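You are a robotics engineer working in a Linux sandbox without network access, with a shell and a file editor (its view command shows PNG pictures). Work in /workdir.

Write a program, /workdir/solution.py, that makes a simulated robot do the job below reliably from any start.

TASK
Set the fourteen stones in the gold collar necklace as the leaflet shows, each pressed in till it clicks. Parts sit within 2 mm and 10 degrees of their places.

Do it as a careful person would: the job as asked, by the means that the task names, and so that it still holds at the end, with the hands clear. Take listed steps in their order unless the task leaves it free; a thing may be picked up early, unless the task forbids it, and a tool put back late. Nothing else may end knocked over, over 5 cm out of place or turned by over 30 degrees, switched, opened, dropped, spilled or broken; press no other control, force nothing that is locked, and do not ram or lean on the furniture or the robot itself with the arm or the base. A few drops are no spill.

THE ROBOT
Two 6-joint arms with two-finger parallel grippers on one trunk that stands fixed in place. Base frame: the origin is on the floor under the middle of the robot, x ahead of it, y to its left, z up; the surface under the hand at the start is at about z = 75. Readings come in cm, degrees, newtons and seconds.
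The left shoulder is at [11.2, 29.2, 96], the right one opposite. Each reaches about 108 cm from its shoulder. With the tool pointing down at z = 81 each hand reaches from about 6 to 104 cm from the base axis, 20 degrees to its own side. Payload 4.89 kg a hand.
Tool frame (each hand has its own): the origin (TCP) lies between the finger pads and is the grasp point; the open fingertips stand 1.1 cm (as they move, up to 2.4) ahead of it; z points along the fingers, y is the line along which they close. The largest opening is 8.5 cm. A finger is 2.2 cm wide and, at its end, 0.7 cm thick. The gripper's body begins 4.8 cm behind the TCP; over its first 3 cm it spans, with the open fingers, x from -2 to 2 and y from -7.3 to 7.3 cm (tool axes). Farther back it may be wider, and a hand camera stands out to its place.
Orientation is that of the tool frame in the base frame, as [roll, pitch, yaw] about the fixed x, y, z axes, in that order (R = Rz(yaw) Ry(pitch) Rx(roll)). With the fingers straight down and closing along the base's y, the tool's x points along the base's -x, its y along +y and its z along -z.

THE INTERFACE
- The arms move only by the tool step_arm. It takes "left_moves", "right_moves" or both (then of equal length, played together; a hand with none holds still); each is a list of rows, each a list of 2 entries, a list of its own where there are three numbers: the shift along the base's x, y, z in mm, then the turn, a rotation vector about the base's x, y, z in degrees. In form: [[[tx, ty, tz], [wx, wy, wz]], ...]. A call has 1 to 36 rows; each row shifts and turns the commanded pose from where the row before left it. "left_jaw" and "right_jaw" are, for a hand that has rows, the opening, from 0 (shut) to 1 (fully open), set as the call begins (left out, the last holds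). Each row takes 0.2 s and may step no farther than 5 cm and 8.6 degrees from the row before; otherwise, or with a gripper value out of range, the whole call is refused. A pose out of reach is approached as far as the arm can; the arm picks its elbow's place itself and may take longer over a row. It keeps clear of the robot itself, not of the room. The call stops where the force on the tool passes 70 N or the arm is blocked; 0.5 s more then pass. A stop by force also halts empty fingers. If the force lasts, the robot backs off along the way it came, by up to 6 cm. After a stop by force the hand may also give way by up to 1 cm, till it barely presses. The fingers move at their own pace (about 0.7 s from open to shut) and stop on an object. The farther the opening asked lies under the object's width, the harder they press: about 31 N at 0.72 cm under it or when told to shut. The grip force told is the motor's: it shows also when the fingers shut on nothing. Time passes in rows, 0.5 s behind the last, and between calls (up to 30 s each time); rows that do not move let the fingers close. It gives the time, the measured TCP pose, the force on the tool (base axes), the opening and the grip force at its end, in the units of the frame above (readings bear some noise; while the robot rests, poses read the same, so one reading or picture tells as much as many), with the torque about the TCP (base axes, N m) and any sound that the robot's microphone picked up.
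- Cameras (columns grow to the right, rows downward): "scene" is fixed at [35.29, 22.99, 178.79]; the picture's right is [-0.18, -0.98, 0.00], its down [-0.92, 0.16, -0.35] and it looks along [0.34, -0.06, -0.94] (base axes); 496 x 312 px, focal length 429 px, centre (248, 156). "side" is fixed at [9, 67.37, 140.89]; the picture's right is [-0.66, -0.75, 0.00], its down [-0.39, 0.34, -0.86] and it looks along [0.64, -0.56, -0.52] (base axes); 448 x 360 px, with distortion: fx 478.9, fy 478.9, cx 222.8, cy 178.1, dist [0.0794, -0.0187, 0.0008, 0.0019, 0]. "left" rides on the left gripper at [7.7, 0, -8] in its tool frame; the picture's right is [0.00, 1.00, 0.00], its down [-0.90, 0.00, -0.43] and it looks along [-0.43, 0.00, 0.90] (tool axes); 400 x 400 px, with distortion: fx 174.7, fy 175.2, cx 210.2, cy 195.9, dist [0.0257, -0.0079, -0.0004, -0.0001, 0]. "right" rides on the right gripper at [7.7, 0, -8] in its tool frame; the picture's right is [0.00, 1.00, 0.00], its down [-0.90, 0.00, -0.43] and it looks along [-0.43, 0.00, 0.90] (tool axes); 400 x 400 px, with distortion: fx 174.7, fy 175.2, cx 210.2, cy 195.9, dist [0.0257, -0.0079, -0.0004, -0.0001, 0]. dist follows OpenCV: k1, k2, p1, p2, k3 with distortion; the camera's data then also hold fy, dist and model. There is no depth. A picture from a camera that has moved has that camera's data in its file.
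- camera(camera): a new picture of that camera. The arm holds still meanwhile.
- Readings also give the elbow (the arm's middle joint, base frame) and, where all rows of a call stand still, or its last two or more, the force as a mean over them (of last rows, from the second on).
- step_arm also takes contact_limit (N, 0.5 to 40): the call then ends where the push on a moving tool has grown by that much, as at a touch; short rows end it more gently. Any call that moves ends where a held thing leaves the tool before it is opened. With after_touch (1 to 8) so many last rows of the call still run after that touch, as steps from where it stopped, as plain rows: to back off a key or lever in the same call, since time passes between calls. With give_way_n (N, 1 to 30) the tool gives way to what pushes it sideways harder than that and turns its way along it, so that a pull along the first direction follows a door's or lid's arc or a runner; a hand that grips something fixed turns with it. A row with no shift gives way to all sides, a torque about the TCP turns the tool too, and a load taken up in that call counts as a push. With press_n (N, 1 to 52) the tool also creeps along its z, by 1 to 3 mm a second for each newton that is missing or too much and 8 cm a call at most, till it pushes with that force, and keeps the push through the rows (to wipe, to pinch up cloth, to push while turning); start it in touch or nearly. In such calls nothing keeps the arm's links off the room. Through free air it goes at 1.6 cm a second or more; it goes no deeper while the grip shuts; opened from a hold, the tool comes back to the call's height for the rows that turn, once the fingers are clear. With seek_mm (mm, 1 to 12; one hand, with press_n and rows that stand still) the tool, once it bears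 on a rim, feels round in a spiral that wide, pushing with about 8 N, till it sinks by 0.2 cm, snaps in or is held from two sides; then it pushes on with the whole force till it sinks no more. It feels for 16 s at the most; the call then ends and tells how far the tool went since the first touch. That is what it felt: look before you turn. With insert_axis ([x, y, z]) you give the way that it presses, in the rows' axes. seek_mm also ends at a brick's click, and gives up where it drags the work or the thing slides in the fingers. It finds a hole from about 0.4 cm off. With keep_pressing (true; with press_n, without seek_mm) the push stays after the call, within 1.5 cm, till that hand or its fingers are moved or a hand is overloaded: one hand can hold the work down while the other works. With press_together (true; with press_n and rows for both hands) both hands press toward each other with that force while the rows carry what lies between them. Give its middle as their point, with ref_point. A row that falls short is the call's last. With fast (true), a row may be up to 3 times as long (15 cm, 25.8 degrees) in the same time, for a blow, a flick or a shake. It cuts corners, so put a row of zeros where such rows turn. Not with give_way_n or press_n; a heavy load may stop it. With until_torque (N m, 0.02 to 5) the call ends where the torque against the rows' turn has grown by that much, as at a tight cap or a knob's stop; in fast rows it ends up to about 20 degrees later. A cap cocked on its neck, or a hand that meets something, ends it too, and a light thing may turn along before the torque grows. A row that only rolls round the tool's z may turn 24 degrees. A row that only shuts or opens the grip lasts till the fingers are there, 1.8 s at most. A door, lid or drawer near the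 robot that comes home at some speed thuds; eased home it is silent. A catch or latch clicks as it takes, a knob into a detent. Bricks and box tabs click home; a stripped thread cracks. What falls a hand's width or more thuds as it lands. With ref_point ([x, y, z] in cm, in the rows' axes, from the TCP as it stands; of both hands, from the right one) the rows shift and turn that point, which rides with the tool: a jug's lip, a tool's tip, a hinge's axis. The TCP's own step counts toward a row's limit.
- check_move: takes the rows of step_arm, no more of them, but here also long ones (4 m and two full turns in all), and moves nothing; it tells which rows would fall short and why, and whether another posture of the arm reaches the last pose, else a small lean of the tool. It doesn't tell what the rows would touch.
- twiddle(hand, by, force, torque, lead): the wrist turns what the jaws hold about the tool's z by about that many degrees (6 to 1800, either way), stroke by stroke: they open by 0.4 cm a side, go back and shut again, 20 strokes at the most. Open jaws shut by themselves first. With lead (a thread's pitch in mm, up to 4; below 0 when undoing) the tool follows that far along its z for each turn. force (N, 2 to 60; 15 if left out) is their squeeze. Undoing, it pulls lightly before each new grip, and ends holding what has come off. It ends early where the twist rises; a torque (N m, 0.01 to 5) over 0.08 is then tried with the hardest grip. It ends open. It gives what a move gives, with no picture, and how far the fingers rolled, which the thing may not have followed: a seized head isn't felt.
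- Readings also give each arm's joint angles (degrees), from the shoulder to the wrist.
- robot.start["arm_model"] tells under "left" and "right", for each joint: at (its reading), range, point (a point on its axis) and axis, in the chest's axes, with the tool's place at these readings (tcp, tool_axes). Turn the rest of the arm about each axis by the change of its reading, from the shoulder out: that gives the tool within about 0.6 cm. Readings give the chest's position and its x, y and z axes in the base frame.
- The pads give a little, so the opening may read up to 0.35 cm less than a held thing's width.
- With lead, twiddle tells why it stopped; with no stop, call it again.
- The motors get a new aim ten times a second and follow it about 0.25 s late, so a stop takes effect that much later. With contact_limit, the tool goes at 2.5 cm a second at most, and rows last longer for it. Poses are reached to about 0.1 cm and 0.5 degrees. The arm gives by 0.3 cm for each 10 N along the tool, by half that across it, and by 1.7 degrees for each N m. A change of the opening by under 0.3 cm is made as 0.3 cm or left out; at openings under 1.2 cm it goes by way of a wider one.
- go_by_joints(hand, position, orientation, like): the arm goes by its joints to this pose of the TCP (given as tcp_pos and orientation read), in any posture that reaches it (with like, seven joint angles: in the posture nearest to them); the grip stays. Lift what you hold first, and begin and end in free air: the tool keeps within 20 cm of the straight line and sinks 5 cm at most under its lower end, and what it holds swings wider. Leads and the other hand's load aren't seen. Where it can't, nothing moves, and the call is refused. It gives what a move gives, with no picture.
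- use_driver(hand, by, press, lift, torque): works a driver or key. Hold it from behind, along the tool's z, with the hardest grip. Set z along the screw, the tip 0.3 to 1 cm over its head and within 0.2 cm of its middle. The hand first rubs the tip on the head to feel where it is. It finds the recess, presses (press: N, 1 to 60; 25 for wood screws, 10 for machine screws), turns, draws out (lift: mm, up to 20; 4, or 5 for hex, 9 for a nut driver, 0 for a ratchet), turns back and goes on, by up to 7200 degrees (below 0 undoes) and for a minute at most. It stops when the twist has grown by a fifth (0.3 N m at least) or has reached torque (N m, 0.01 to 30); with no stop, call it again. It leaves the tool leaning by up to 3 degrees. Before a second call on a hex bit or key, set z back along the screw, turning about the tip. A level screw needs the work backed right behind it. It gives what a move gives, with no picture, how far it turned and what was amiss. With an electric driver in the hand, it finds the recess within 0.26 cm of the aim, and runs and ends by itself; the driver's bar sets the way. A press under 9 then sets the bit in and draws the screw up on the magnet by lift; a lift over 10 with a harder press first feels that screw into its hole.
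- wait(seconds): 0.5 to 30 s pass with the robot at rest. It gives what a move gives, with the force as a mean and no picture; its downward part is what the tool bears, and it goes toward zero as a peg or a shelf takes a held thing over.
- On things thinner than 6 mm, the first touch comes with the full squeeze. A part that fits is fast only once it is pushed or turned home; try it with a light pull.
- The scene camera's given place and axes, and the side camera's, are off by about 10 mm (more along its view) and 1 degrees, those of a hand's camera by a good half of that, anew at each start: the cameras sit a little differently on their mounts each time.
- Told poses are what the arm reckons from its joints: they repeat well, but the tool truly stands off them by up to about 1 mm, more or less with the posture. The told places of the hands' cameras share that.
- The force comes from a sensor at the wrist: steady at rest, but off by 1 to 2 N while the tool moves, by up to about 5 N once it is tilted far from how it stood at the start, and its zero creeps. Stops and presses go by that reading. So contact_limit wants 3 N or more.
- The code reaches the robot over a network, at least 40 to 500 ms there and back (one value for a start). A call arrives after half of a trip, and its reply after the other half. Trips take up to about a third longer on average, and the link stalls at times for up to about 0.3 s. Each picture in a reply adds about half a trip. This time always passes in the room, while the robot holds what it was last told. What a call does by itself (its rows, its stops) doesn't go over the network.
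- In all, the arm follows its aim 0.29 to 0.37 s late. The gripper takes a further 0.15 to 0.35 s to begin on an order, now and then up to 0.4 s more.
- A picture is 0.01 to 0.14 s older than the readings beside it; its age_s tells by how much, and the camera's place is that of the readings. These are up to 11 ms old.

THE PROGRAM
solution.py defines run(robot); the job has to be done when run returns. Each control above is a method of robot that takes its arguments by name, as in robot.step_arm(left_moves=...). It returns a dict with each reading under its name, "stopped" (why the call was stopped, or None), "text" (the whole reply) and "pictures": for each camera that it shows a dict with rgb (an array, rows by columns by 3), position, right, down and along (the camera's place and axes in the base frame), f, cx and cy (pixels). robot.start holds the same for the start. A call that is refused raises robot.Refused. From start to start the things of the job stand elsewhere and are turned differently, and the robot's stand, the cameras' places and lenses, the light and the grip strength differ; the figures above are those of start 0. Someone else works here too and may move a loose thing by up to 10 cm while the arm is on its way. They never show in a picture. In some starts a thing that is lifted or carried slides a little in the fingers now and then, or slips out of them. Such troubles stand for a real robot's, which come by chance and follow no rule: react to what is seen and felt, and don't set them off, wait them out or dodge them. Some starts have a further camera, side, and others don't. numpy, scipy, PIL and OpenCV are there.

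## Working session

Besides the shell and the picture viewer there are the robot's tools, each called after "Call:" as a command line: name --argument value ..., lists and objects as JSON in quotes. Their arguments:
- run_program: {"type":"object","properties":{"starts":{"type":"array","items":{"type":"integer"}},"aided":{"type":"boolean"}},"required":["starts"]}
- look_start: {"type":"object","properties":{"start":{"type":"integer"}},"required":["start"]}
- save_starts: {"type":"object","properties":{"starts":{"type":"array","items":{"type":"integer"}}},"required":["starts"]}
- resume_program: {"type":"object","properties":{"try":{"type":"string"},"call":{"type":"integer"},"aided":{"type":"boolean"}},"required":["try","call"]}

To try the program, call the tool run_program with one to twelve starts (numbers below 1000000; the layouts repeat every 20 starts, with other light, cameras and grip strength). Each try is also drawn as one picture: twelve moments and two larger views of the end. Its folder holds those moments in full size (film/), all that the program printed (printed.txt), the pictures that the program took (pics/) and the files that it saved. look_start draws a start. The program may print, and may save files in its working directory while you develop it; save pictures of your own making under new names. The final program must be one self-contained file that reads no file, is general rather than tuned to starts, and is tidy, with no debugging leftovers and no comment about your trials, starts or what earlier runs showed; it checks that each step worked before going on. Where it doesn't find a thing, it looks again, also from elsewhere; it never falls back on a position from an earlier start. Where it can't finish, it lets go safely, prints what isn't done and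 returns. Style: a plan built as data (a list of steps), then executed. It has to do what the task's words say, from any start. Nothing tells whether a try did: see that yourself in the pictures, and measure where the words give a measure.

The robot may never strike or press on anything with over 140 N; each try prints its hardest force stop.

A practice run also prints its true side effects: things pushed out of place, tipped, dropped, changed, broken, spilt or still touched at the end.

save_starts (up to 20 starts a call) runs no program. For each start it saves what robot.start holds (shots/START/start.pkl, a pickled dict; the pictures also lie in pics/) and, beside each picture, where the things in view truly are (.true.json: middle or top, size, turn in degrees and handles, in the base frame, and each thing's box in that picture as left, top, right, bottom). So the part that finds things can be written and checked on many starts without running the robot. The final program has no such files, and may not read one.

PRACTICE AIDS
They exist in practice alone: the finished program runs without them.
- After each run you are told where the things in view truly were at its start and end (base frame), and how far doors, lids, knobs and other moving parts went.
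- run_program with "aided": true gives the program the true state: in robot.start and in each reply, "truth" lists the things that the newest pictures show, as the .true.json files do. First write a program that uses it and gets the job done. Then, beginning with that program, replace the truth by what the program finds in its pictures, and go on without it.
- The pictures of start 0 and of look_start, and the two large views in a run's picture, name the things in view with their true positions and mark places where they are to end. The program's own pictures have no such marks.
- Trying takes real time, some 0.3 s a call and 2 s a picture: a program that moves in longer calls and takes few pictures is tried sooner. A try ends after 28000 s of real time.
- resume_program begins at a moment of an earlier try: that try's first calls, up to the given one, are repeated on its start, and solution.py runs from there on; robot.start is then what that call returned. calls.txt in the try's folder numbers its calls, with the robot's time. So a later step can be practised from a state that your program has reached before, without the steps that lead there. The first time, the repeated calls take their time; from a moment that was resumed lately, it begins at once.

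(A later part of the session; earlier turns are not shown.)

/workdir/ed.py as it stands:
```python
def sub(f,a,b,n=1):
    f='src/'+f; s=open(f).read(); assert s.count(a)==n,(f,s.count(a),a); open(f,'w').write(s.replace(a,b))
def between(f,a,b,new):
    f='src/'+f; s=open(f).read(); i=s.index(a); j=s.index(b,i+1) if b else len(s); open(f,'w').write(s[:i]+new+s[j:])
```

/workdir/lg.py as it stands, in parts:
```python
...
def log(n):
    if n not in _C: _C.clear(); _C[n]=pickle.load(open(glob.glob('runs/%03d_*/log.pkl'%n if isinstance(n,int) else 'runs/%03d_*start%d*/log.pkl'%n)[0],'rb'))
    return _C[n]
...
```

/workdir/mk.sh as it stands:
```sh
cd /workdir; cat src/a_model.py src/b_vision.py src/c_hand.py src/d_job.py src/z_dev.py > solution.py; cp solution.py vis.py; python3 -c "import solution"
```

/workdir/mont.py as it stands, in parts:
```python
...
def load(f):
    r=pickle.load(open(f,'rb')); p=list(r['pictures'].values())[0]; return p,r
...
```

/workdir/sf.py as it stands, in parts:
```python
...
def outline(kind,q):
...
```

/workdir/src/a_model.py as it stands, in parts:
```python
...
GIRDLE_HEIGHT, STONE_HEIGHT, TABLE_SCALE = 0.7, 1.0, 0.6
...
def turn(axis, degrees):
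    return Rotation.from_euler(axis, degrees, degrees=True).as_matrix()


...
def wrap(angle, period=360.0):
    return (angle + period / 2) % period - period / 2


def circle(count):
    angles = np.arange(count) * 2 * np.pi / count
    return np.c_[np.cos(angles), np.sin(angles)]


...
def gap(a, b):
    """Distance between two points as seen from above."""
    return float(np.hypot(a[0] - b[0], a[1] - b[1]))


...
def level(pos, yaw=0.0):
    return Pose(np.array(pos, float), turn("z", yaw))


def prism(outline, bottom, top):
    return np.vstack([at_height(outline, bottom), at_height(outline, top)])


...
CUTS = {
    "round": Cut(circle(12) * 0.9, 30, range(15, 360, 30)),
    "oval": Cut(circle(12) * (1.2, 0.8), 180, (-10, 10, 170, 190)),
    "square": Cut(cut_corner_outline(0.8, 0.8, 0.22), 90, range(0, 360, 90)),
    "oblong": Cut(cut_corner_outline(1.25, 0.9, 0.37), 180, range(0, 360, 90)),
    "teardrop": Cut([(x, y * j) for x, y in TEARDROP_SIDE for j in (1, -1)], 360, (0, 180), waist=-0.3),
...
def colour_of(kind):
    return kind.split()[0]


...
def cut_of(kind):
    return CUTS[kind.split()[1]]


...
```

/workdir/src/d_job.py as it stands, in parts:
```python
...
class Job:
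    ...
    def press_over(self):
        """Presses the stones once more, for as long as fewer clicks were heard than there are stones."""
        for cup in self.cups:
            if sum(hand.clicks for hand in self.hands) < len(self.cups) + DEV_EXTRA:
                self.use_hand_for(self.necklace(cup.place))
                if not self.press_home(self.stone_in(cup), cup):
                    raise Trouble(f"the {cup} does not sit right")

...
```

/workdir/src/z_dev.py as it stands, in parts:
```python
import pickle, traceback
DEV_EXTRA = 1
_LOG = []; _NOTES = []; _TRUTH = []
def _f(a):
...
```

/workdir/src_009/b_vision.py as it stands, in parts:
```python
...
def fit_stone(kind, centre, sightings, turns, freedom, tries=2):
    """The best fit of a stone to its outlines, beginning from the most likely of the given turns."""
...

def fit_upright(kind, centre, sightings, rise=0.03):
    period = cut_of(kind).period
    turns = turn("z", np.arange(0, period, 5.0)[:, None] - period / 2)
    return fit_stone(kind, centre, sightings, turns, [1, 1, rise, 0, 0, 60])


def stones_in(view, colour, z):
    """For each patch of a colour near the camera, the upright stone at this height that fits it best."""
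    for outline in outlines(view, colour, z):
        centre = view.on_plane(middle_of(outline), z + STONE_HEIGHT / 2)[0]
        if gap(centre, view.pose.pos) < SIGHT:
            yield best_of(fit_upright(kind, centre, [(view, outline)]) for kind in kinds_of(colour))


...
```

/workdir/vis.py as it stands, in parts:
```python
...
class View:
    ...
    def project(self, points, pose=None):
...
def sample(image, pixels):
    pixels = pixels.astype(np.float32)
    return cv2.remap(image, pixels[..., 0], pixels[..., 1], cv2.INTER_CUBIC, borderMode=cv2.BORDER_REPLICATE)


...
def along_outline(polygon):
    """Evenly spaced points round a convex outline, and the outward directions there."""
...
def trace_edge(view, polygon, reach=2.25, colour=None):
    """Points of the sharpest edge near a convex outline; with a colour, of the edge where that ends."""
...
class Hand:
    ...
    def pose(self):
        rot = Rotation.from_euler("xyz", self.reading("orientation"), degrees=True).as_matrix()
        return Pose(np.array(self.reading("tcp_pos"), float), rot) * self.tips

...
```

View /workdir/v/a.png

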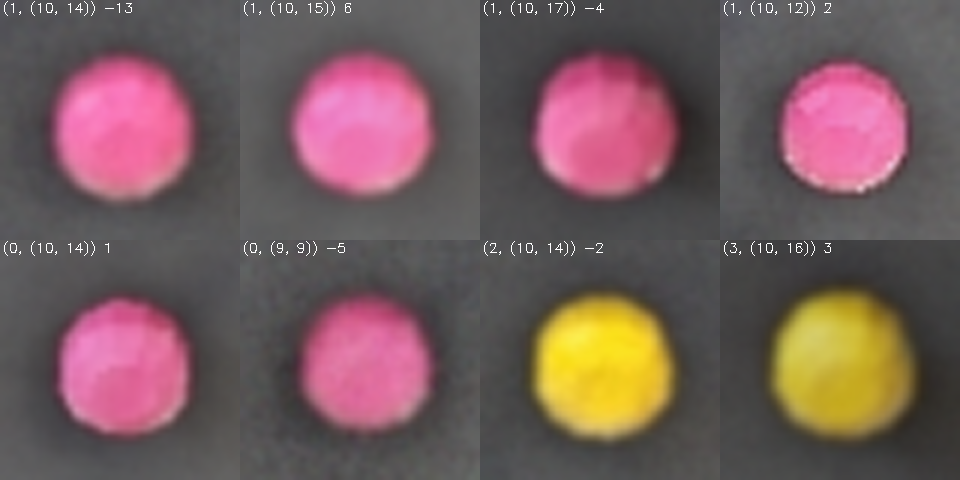

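```bash
cd /workdir && cat > t15.py <<'E'
from lg import *
C=pickle.load(open('rounds.pkl','rb'))
for c in C: c[3].rgb=c[3].rgb.astype(np.float32)
def ripple(v,s,mode):
    ring=circle(144)
    model=level(s.pose.pos)(np.vstack([prism(ring*.88,0,.7)]))
    px=v.project(model); idx=cv2.convexHull(px.astype(np.float32),returnPoints=False).ravel()
    ang=(idx%144)*2*np.pi/144
    P=px[idx]
    if mode.startswith('edge'):
        E=trace_edge(v,P,2.25,colour_of(s.kind) if mode=='edgec' else None)
        pts,nr=along_outline(P); val=((E-pts)*nr).sum(1)
        ang=ang[np.linalg.norm(pts[:,None]-P,axis=2).argmin(1)]
        val=val-ndimage.gaussian_filter1d(val,2.5,mode='wrap'); val=np.clip(val,-.25,.25)
    else:
        col=sample(v.rgb,P[None])[0]
        val={'r':col[:,0],'chroma':np.ptp(col,axis=1),'lum':col.mean(1)}[mode]
        val=val-ndimage.gaussian_filter1d(val,5,mode='wrap'); val=val/40
    return (val*np.exp(12j*ang)).mean()
last={}
for c in C: last[(c[1],c[0])]=c
for name,S in (('confirm',list(last.values())),('all',C)):
    e=np.array([wrap(c[4].pose.yaw-c[5],30) for c in S]); print(name,'fit',np.sqrt((e**2).mean()).round(1),np.sort(abs(e))[-6:])
    for mode in ('edge','edgec','r','chroma','lum'):
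        z=np.array([ripple(c[3],c[4],mode) for c in S])
        e=wrap(np.angle(z,deg=True)/12-np.array([c[5] for c in S]),30)
        print(name,mode,np.sqrt((e**2).mean()).round(1),np.sort(abs(e))[-6:],'amp',np.median(abs(z)).round(3),100*abs(z)[np.argsort(abs(e))[-6:]])
E
OMP_NUM_THREADS=1 python3 t15.py
```

```text
confirm fit 3.2 [ 3.42  4.4   5.73  6.   10.14 13.79]
confirm edge 1.7 [2.47 2.52 3.   3.32 3.75 8.31] amp 0.04 [6.93 3.82 3.24 4.39 3.35 0.87]
confirm edgec 9.7 [13.9  14.21 14.34 14.34 14.74 14.86] amp 0.018 [2.66 2.8  1.97 1.33 3.   1.7 ]
confirm r 1.4 [2.45 2.63 2.75 3.21 3.72 4.58] amp 0.08 [13.32  4.37  3.02  7.89  3.16  1.65]
confirm chroma 2.2 [3.4  3.57 4.49 4.91 5.07 5.77] amp 0.018 [1.75 2.56 1.17 1.62 1.17 1.06]
confirm lum 1.7 [2.39 3.13 3.14 3.61 3.79 7.52] amp 0.07 [12.13  3.63  2.35  6.94  2.75  1.18]
all fit 4.1 [10.59 10.86 12.36 12.82 13.21 13.79]
all edge 2.4 [ 7.51  8.08  8.31  8.41 10.36 10.86] amp 0.038 [0.89 2.9  0.87 1.39 1.83 1.3 ]
all edgec 9.6 [14.49 14.56 14.66 14.74 14.86 14.98] amp 0.023 [1.19 3.13 3.31 3.   1.7  3.41]
all r 1.7 [4.07 4.24 4.46 4.58 4.79 4.98] amp 0.079 [1.63 0.85 7.32 1.65 5.32 2.56]
all chroma 3.5 [ 8.6  10.65 12.53 13.45 14.62 14.78] amp 0.016 [0.69 0.33 0.86 0.4  0.73 0.41]
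all lum 1.8 [4.33 4.72 4.84 4.87 5.45 7.52] amp 0.071 [7.16 0.66 5.18 2.27 0.94 1.18]
```

```bash
cd /workdir && cat > e2.py <<'E'
from ed import *
between('b_vision.py','def fit_upright','def stones_in','''def facet_ripple(view, stone, sides):
    """How the brightness ripples round a many-sided stone's outline. Its phase tells where the corners are."""
    count = 12 * sides
    radius = np.linalg.norm(along_outline(cut_of(stone.kind).outline)[0], axis=1).mean()
    pixels = view.project(prism(circle(count) * radius, 0, GIRDLE_HEIGHT) + stone.pose.pos)
    outermost = cv2.convexHull(pixels.astype(np.float32), returnPoints=False).ravel()
    brightness = sample(view.rgb, pixels[None, outermost])[0].max(1)
    ripple = brightness - ndimage.gaussian_filter1d(brightness, 5, mode="wrap")
    return (ripple * np.exp(2j * np.pi * sides * outermost / count)).mean()


def fit_upright(kind, centre, sightings, rise=0.03):
    period = cut_of(kind).period
    turns = turn("z", np.arange(0, period, 5.0)[:, None] - period / 2)
    stone = fit_stone(kind, centre, sightings, turns, [1, 1, rise, 0, 0, 60])
    if cut_of(kind) is CUTS["round"]:
        sides = 360 // period
        ripple = sum(facet_ripple(view, stone, sides) for view, _ in sightings)
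        stone.pose = level(stone.pose.pos, np.angle(ripple, deg=True) / sides)
    return stone


''')
sub('z_dev.py','DEV_EXTRA = 1\n','')
sub('d_job.py',' + DEV_EXTRA','')
E
python3 e2.py && sh mk.sh && cat > t16.py <<'E'
from lg import *
C=pickle.load(open('rounds.pkl','rb'))
e=[]
for c in C:
    c[3].rgb=c[3].rgb.astype(np.float32)
    e.append(wrap(np.angle(facet_ripple(c[3],c[4],12),deg=True)/12-c[5],30))
print(len(e),np.std(e),np.sort(np.abs(e))[-8:])
E
python3 t16.py; for s in 11 16 18; do grep -B6 -A3 " SEEK" runs/010_start$s/notes.txt | cut -c1-220; done; grep -h -B6 "PRESS HOME.* 1$" runs/010_start13/notes.txt | cut -c1-200
```

```text
161 1.554404756904411 [3.8  3.84 4.07 4.23 4.45 4.47 4.81 4.84]
54 stone {purple oblong <61.84 -12.51 77.59 y11.4 t0.0> m0.28 true [61.7, -12.5, 78.1] y11 t0} [0.07 0.03 -0.01]
57 take <61.84 -12.51 77.90 y11.4 t0.0> [0.03 0.05 0.02] 1.80 2.80 1.79 18.30 (-0.50 -0.10 0.00)
60 held [-0.21 0.01 0.00] 1.79 {purple oblong <55.30 3.00 80.25 y-0.1 t0.0> m0.43 true [55.3, 3.0, 80.7] y0 t0} hand <55.51 2.98 80.55 y-0.1 t0.0>
60 necklace <62.86 3.01 77.60 y-0.0 t0.0>
62 down [-0.05 -0.01 0.42] (-0.10 -0.40 1.10)
64 !! stopped in row 8 (right hand): it sank and bears again, or is held from two sides; the commanded pose is now the measured one snap
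64 SEEK <55.67 3.03 78.18 y-0.1 t1.1> 1
67 == set the left pink round stone
71 stone {pink round <66.64 18.52 77.50 y11.6 t0.0> m0.13 true [66.7, 18.5, 78.1] y-19 t0} [-0.02 0.02 0.00]
74 take <66.64 18.52 77.79 y-3.4 t0.0> [0.05 -0.04 -0.03] 1.74 2.74 1.71 18.20 (0.00 0.20 0.30)
156 stone {purple oval <64.19 -27.86 77.60 y14.3 t0.0> m0.18 true [64.2, -28.0, 78.1] y12 t0} [0.01 0.02 0.01]
159 take <64.19 -27.86 77.89 y4.3 t0.0> [0.01 -0.02 -0.02] 1.58 2.58 1.56 19.30 (0.20 0.10 0.60)
162 held [-0.22 0.17 -0.00] 1.56 {purple oval <61.87 -10.30 80.32 y0.3 t0.1> m0.41 true [62.0, -10.5, 80.6] y-2 t1} hand <62.05 -10.51 80.62 y-9.7 t0.1>
162 necklace <72.70 -6.82 77.59 y0.1 t0.0>
164 down [-0.07 0.05 0.49] (-0.10 0.70 1.60)
166 !! stopped in row 8 (right hand): it sank and bears again, or is held from two sides; the commanded pose is now the measured one snap
166 SEEK <62.20 -10.65 78.26 y-9.2 t0.8> 1
169 == set the left purple oval stone
173 stone {purple oval <75.17 13.98 77.53 y-34.1 t0.0> m0.54 true [75.2, 14.0, 78.1] y-31 t0} [0.06 0.02 0.00]
176 take <75.17 13.98 77.80 y-24.1 t0.0> [-0.02 0.05 0.06] 1.58 2.58 1.60 20.20 (0.30 -0.80 0.30)
219 stone {yellow round <75.29 -17.97 77.54 y19.6 t0.0> m0.24 true [75.2, -18.0, 78.1] y24 t0} [0.06 0.06 0.00]
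222 take <75.29 -17.97 77.82 y4.6 t0.0> [0.04 0.01 0.07] 1.74 2.74 1.77 17.60 (-0.20 -0.50 -0.80)
225 held [-0.27 0.07 0.00] 1.77 {yellow round <71.12 -5.80 80.17 y-90.7 t0.1> m0.36 true [71.0, -6.0, 80.6] y-89 t0} hand <70.98 -6.03 80.47 y-105.7 t0.1>
225 necklace <72.93 3.02 77.52 y-1.0 t0.0>
228 down [0.04 0.07 0.44] (-0.60 -0.60 5.70)
230 !! stopped in row 8 (right hand): it sank and bears again, or is held from two sides; the commanded pose is now the measured one snap
230 SEEK <71.20 -5.14 78.16 y-106.0 t2.1> 1
233 == set the right purple oval stone
235 stone {purple oval <64.39 -17.98 77.52 y15.6 t0.0> m0.25 true [64.2, -18.0, 78.1] y12 t0} [0.17 -0.11 0.01]
239 take <64.39 -17.98 77.82 y5.6 t0.0> [-0.03 -0.03 -0.01] 1.58 2.58 1.60 19.20 (-0.30 -0.20 0.40)
303 take <66.51 13.47 77.90 y3.3 t0.0> [0.03 0.01 -0.00] 1.90 2.90 1.88 20.30 (-0.90 -0.20 1.20)
306 held [-0.07 -0.01 0.00] 1.85 {pink teardrop <68.70 4.73 80.30 y-0.1 t0.1> m0.53 true [68.6, 4.8, 80.8] y10 t0} hand <68.47 4.73 80.60 y-0.1 t0.1>
306 necklace <77.90 -1.97 77.60 y0.2 t0.0>
308 down [-0.04 -0.07 0.38] (-2.90 -1.80 4.50)
310 press 24 0.51 (-6.40 2.30 23.10) 0
311 press 32 0.43 (-5.90 2.00 31.00) 0
319 PRESS HOME <-9.06 6.82 0.17 y0.0 t0.0> 1.29 1
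```

```bash
cd /workdir && cat > t17.py <<'E'
import re,glob,numpy as np,collections
np.set_printoptions(precision=2,suppress=True,linewidth=170)
num=lambda s:[float(x) for x in re.findall(r'-?\d+\.?\d*',s)]
R=collections.defaultdict(list)
for f in sorted(glob.glob('runs/009*/notes.txt')+glob.glob('runs/01*/notes.txt')):
    off=None
    for l in open(f):
        if ' stone {' in l and 'true' in l:
            n=num(l); off=np.array(n[7:9])-n[1:3]
        if 'EXAMINE' in l: off=None
        if re.match(r'\d+ held \[',l) and off is not None and 'true' in l:
            n=num(l); sl=np.array(n[1:3]); err=np.array(n[5:7])+off-n[11:13]; y=np.radians(n[-2])
            err=np.array([[np.cos(y),np.sin(y)],[-np.sin(y),np.cos(y)]])@err
            R[re.search(r'\{(\w+ \w+)',l)[1]].append((*sl,*(sl-err),n[13]-.5-n[7]))
for k,v in R.items():
    v=np.array(v); print(k,len(v),'meas',v[:,:2].mean(0),v[:,:2].std(0),'true',v[:,2:].mean(0),v[:,2:].std(0),'max',abs(v).max(0))
A=np.vstack(list(R.values()))
for a in (0,1): print([(g,round(float(np.sqrt(np.mean((g*A[:,a]-A[:,2+a])**2))),3)) for g in (0,.3,.5,.7,1)])
E
python3 t17.py
```

```text
pink round 26 meas [-0.02 -0.02] [0.05 0.09] true [-0.01 -0.02  0.06] [0.06 0.1  0.06] max [0.11 0.21 0.13 0.21 0.16]
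purple oblong 13 meas [-0.05 -0.03] [0.09 0.11] true [-0.   -0.05  0.04] [0.07 0.12 0.08] max [0.21 0.19 0.14 0.26 0.12]
teal square 24 meas [ 0.01 -0.  ] [0.14 0.09] true [-0.02 -0.01  0.08] [0.16 0.1  0.06] max [0.3  0.21 0.33 0.18 0.19]
yellow round 26 meas [ 0.09 -0.  ] [0.18 0.08] true [ 0.   -0.01  0.06] [0.18 0.1  0.08] max [0.47 0.18 0.37 0.27 0.19]
purple oval 23 meas [-0.06 -0.01] [0.05 0.1 ] true [-0.   -0.03  0.05] [0.06 0.09 0.08] max [0.22 0.2  0.12 0.18 0.22]
teal teardrop 13 meas [-0.04 -0.01] [0.03 0.05] true [ 0.02 -0.    0.08] [0.03 0.07 0.05] max [0.08 0.11 0.08 0.13 0.2 ]
teal oval 26 meas [-0.02 -0.  ] [0.08 0.09] true [-0.02 -0.04  0.08] [0.06 0.1  0.05] max [0.22 0.2  0.11 0.3  0.17]
pink teardrop 26 meas [-0.01 -0.02] [0.04 0.09] true [ 0.02 -0.02  0.08] [0.05 0.11 0.05] max [0.08 0.19 0.11 0.26 0.16]
[(0, 0.102), (0.3, 0.079), (0.5, 0.069), (0.7, 0.064), (1, 0.072)]
[(0, 0.102), (0.3, 0.079), (0.5, 0.065), (0.7, 0.054), (1, 0.047)]
```

```bash
cd /workdir && cat > t18.py <<'E'
from lg import *
for n in [(7,3),(7,4),(8,6),(8,9),(9,3),(9,4),(9,9),(9,10)]+[(10,s) for s in range(11,20)]:
    try: st,L=log(n)
    except Exception as e: print(n,e); continue
    T0=[t for t in st['truth'] if t['name'].endswith('stone')]
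    seen=set(); out=[]
    for i,(nm,k,r) in enumerate(L):
        for t in r.get('truth') or []:
            if t['name'].endswith('stone') and t['centre'][2]<78.15 and t['name'] not in seen and min(gap(t['centre'],u['centre']) for u in T0 if u['name']==t['name'])>.5:
                seen.add(t['name']); out.append((i+1,round(r.get('time',0)),t['name'][:-6]))
    print(n,out)
E
python3 t18.py
```

```text
(7, 3) [(75, 139, 'yellow round')]
(7, 4) [(134, 244, 'teal square')]
(8, 6) [(17, 34, 'yellow round')]
(8, 9) [(275, 613, 'pink teardrop')]
(9, 3) [(194, 377, 'purple oval')]
(9, 4) []
(9, 9) [(36, 84, 'purple oblong')]
(9, 10) [(126, 244, 'teal square'), (131, 253, 'purple oval'), (208, 412, 'yellow round')]
(10, 11) []
(10, 12) []
(10, 13) [(53, 98, 'teal oval'), (156, 303, 'purple oval')]
(10, 14) []
(10, 15) []
(10, 16) []
(10, 17) [(55, 108, 'teal oval')]
(10, 18) [(93, 187, 'teal square'), (277, 605, 'purple oval')]
(10, 19) []
```

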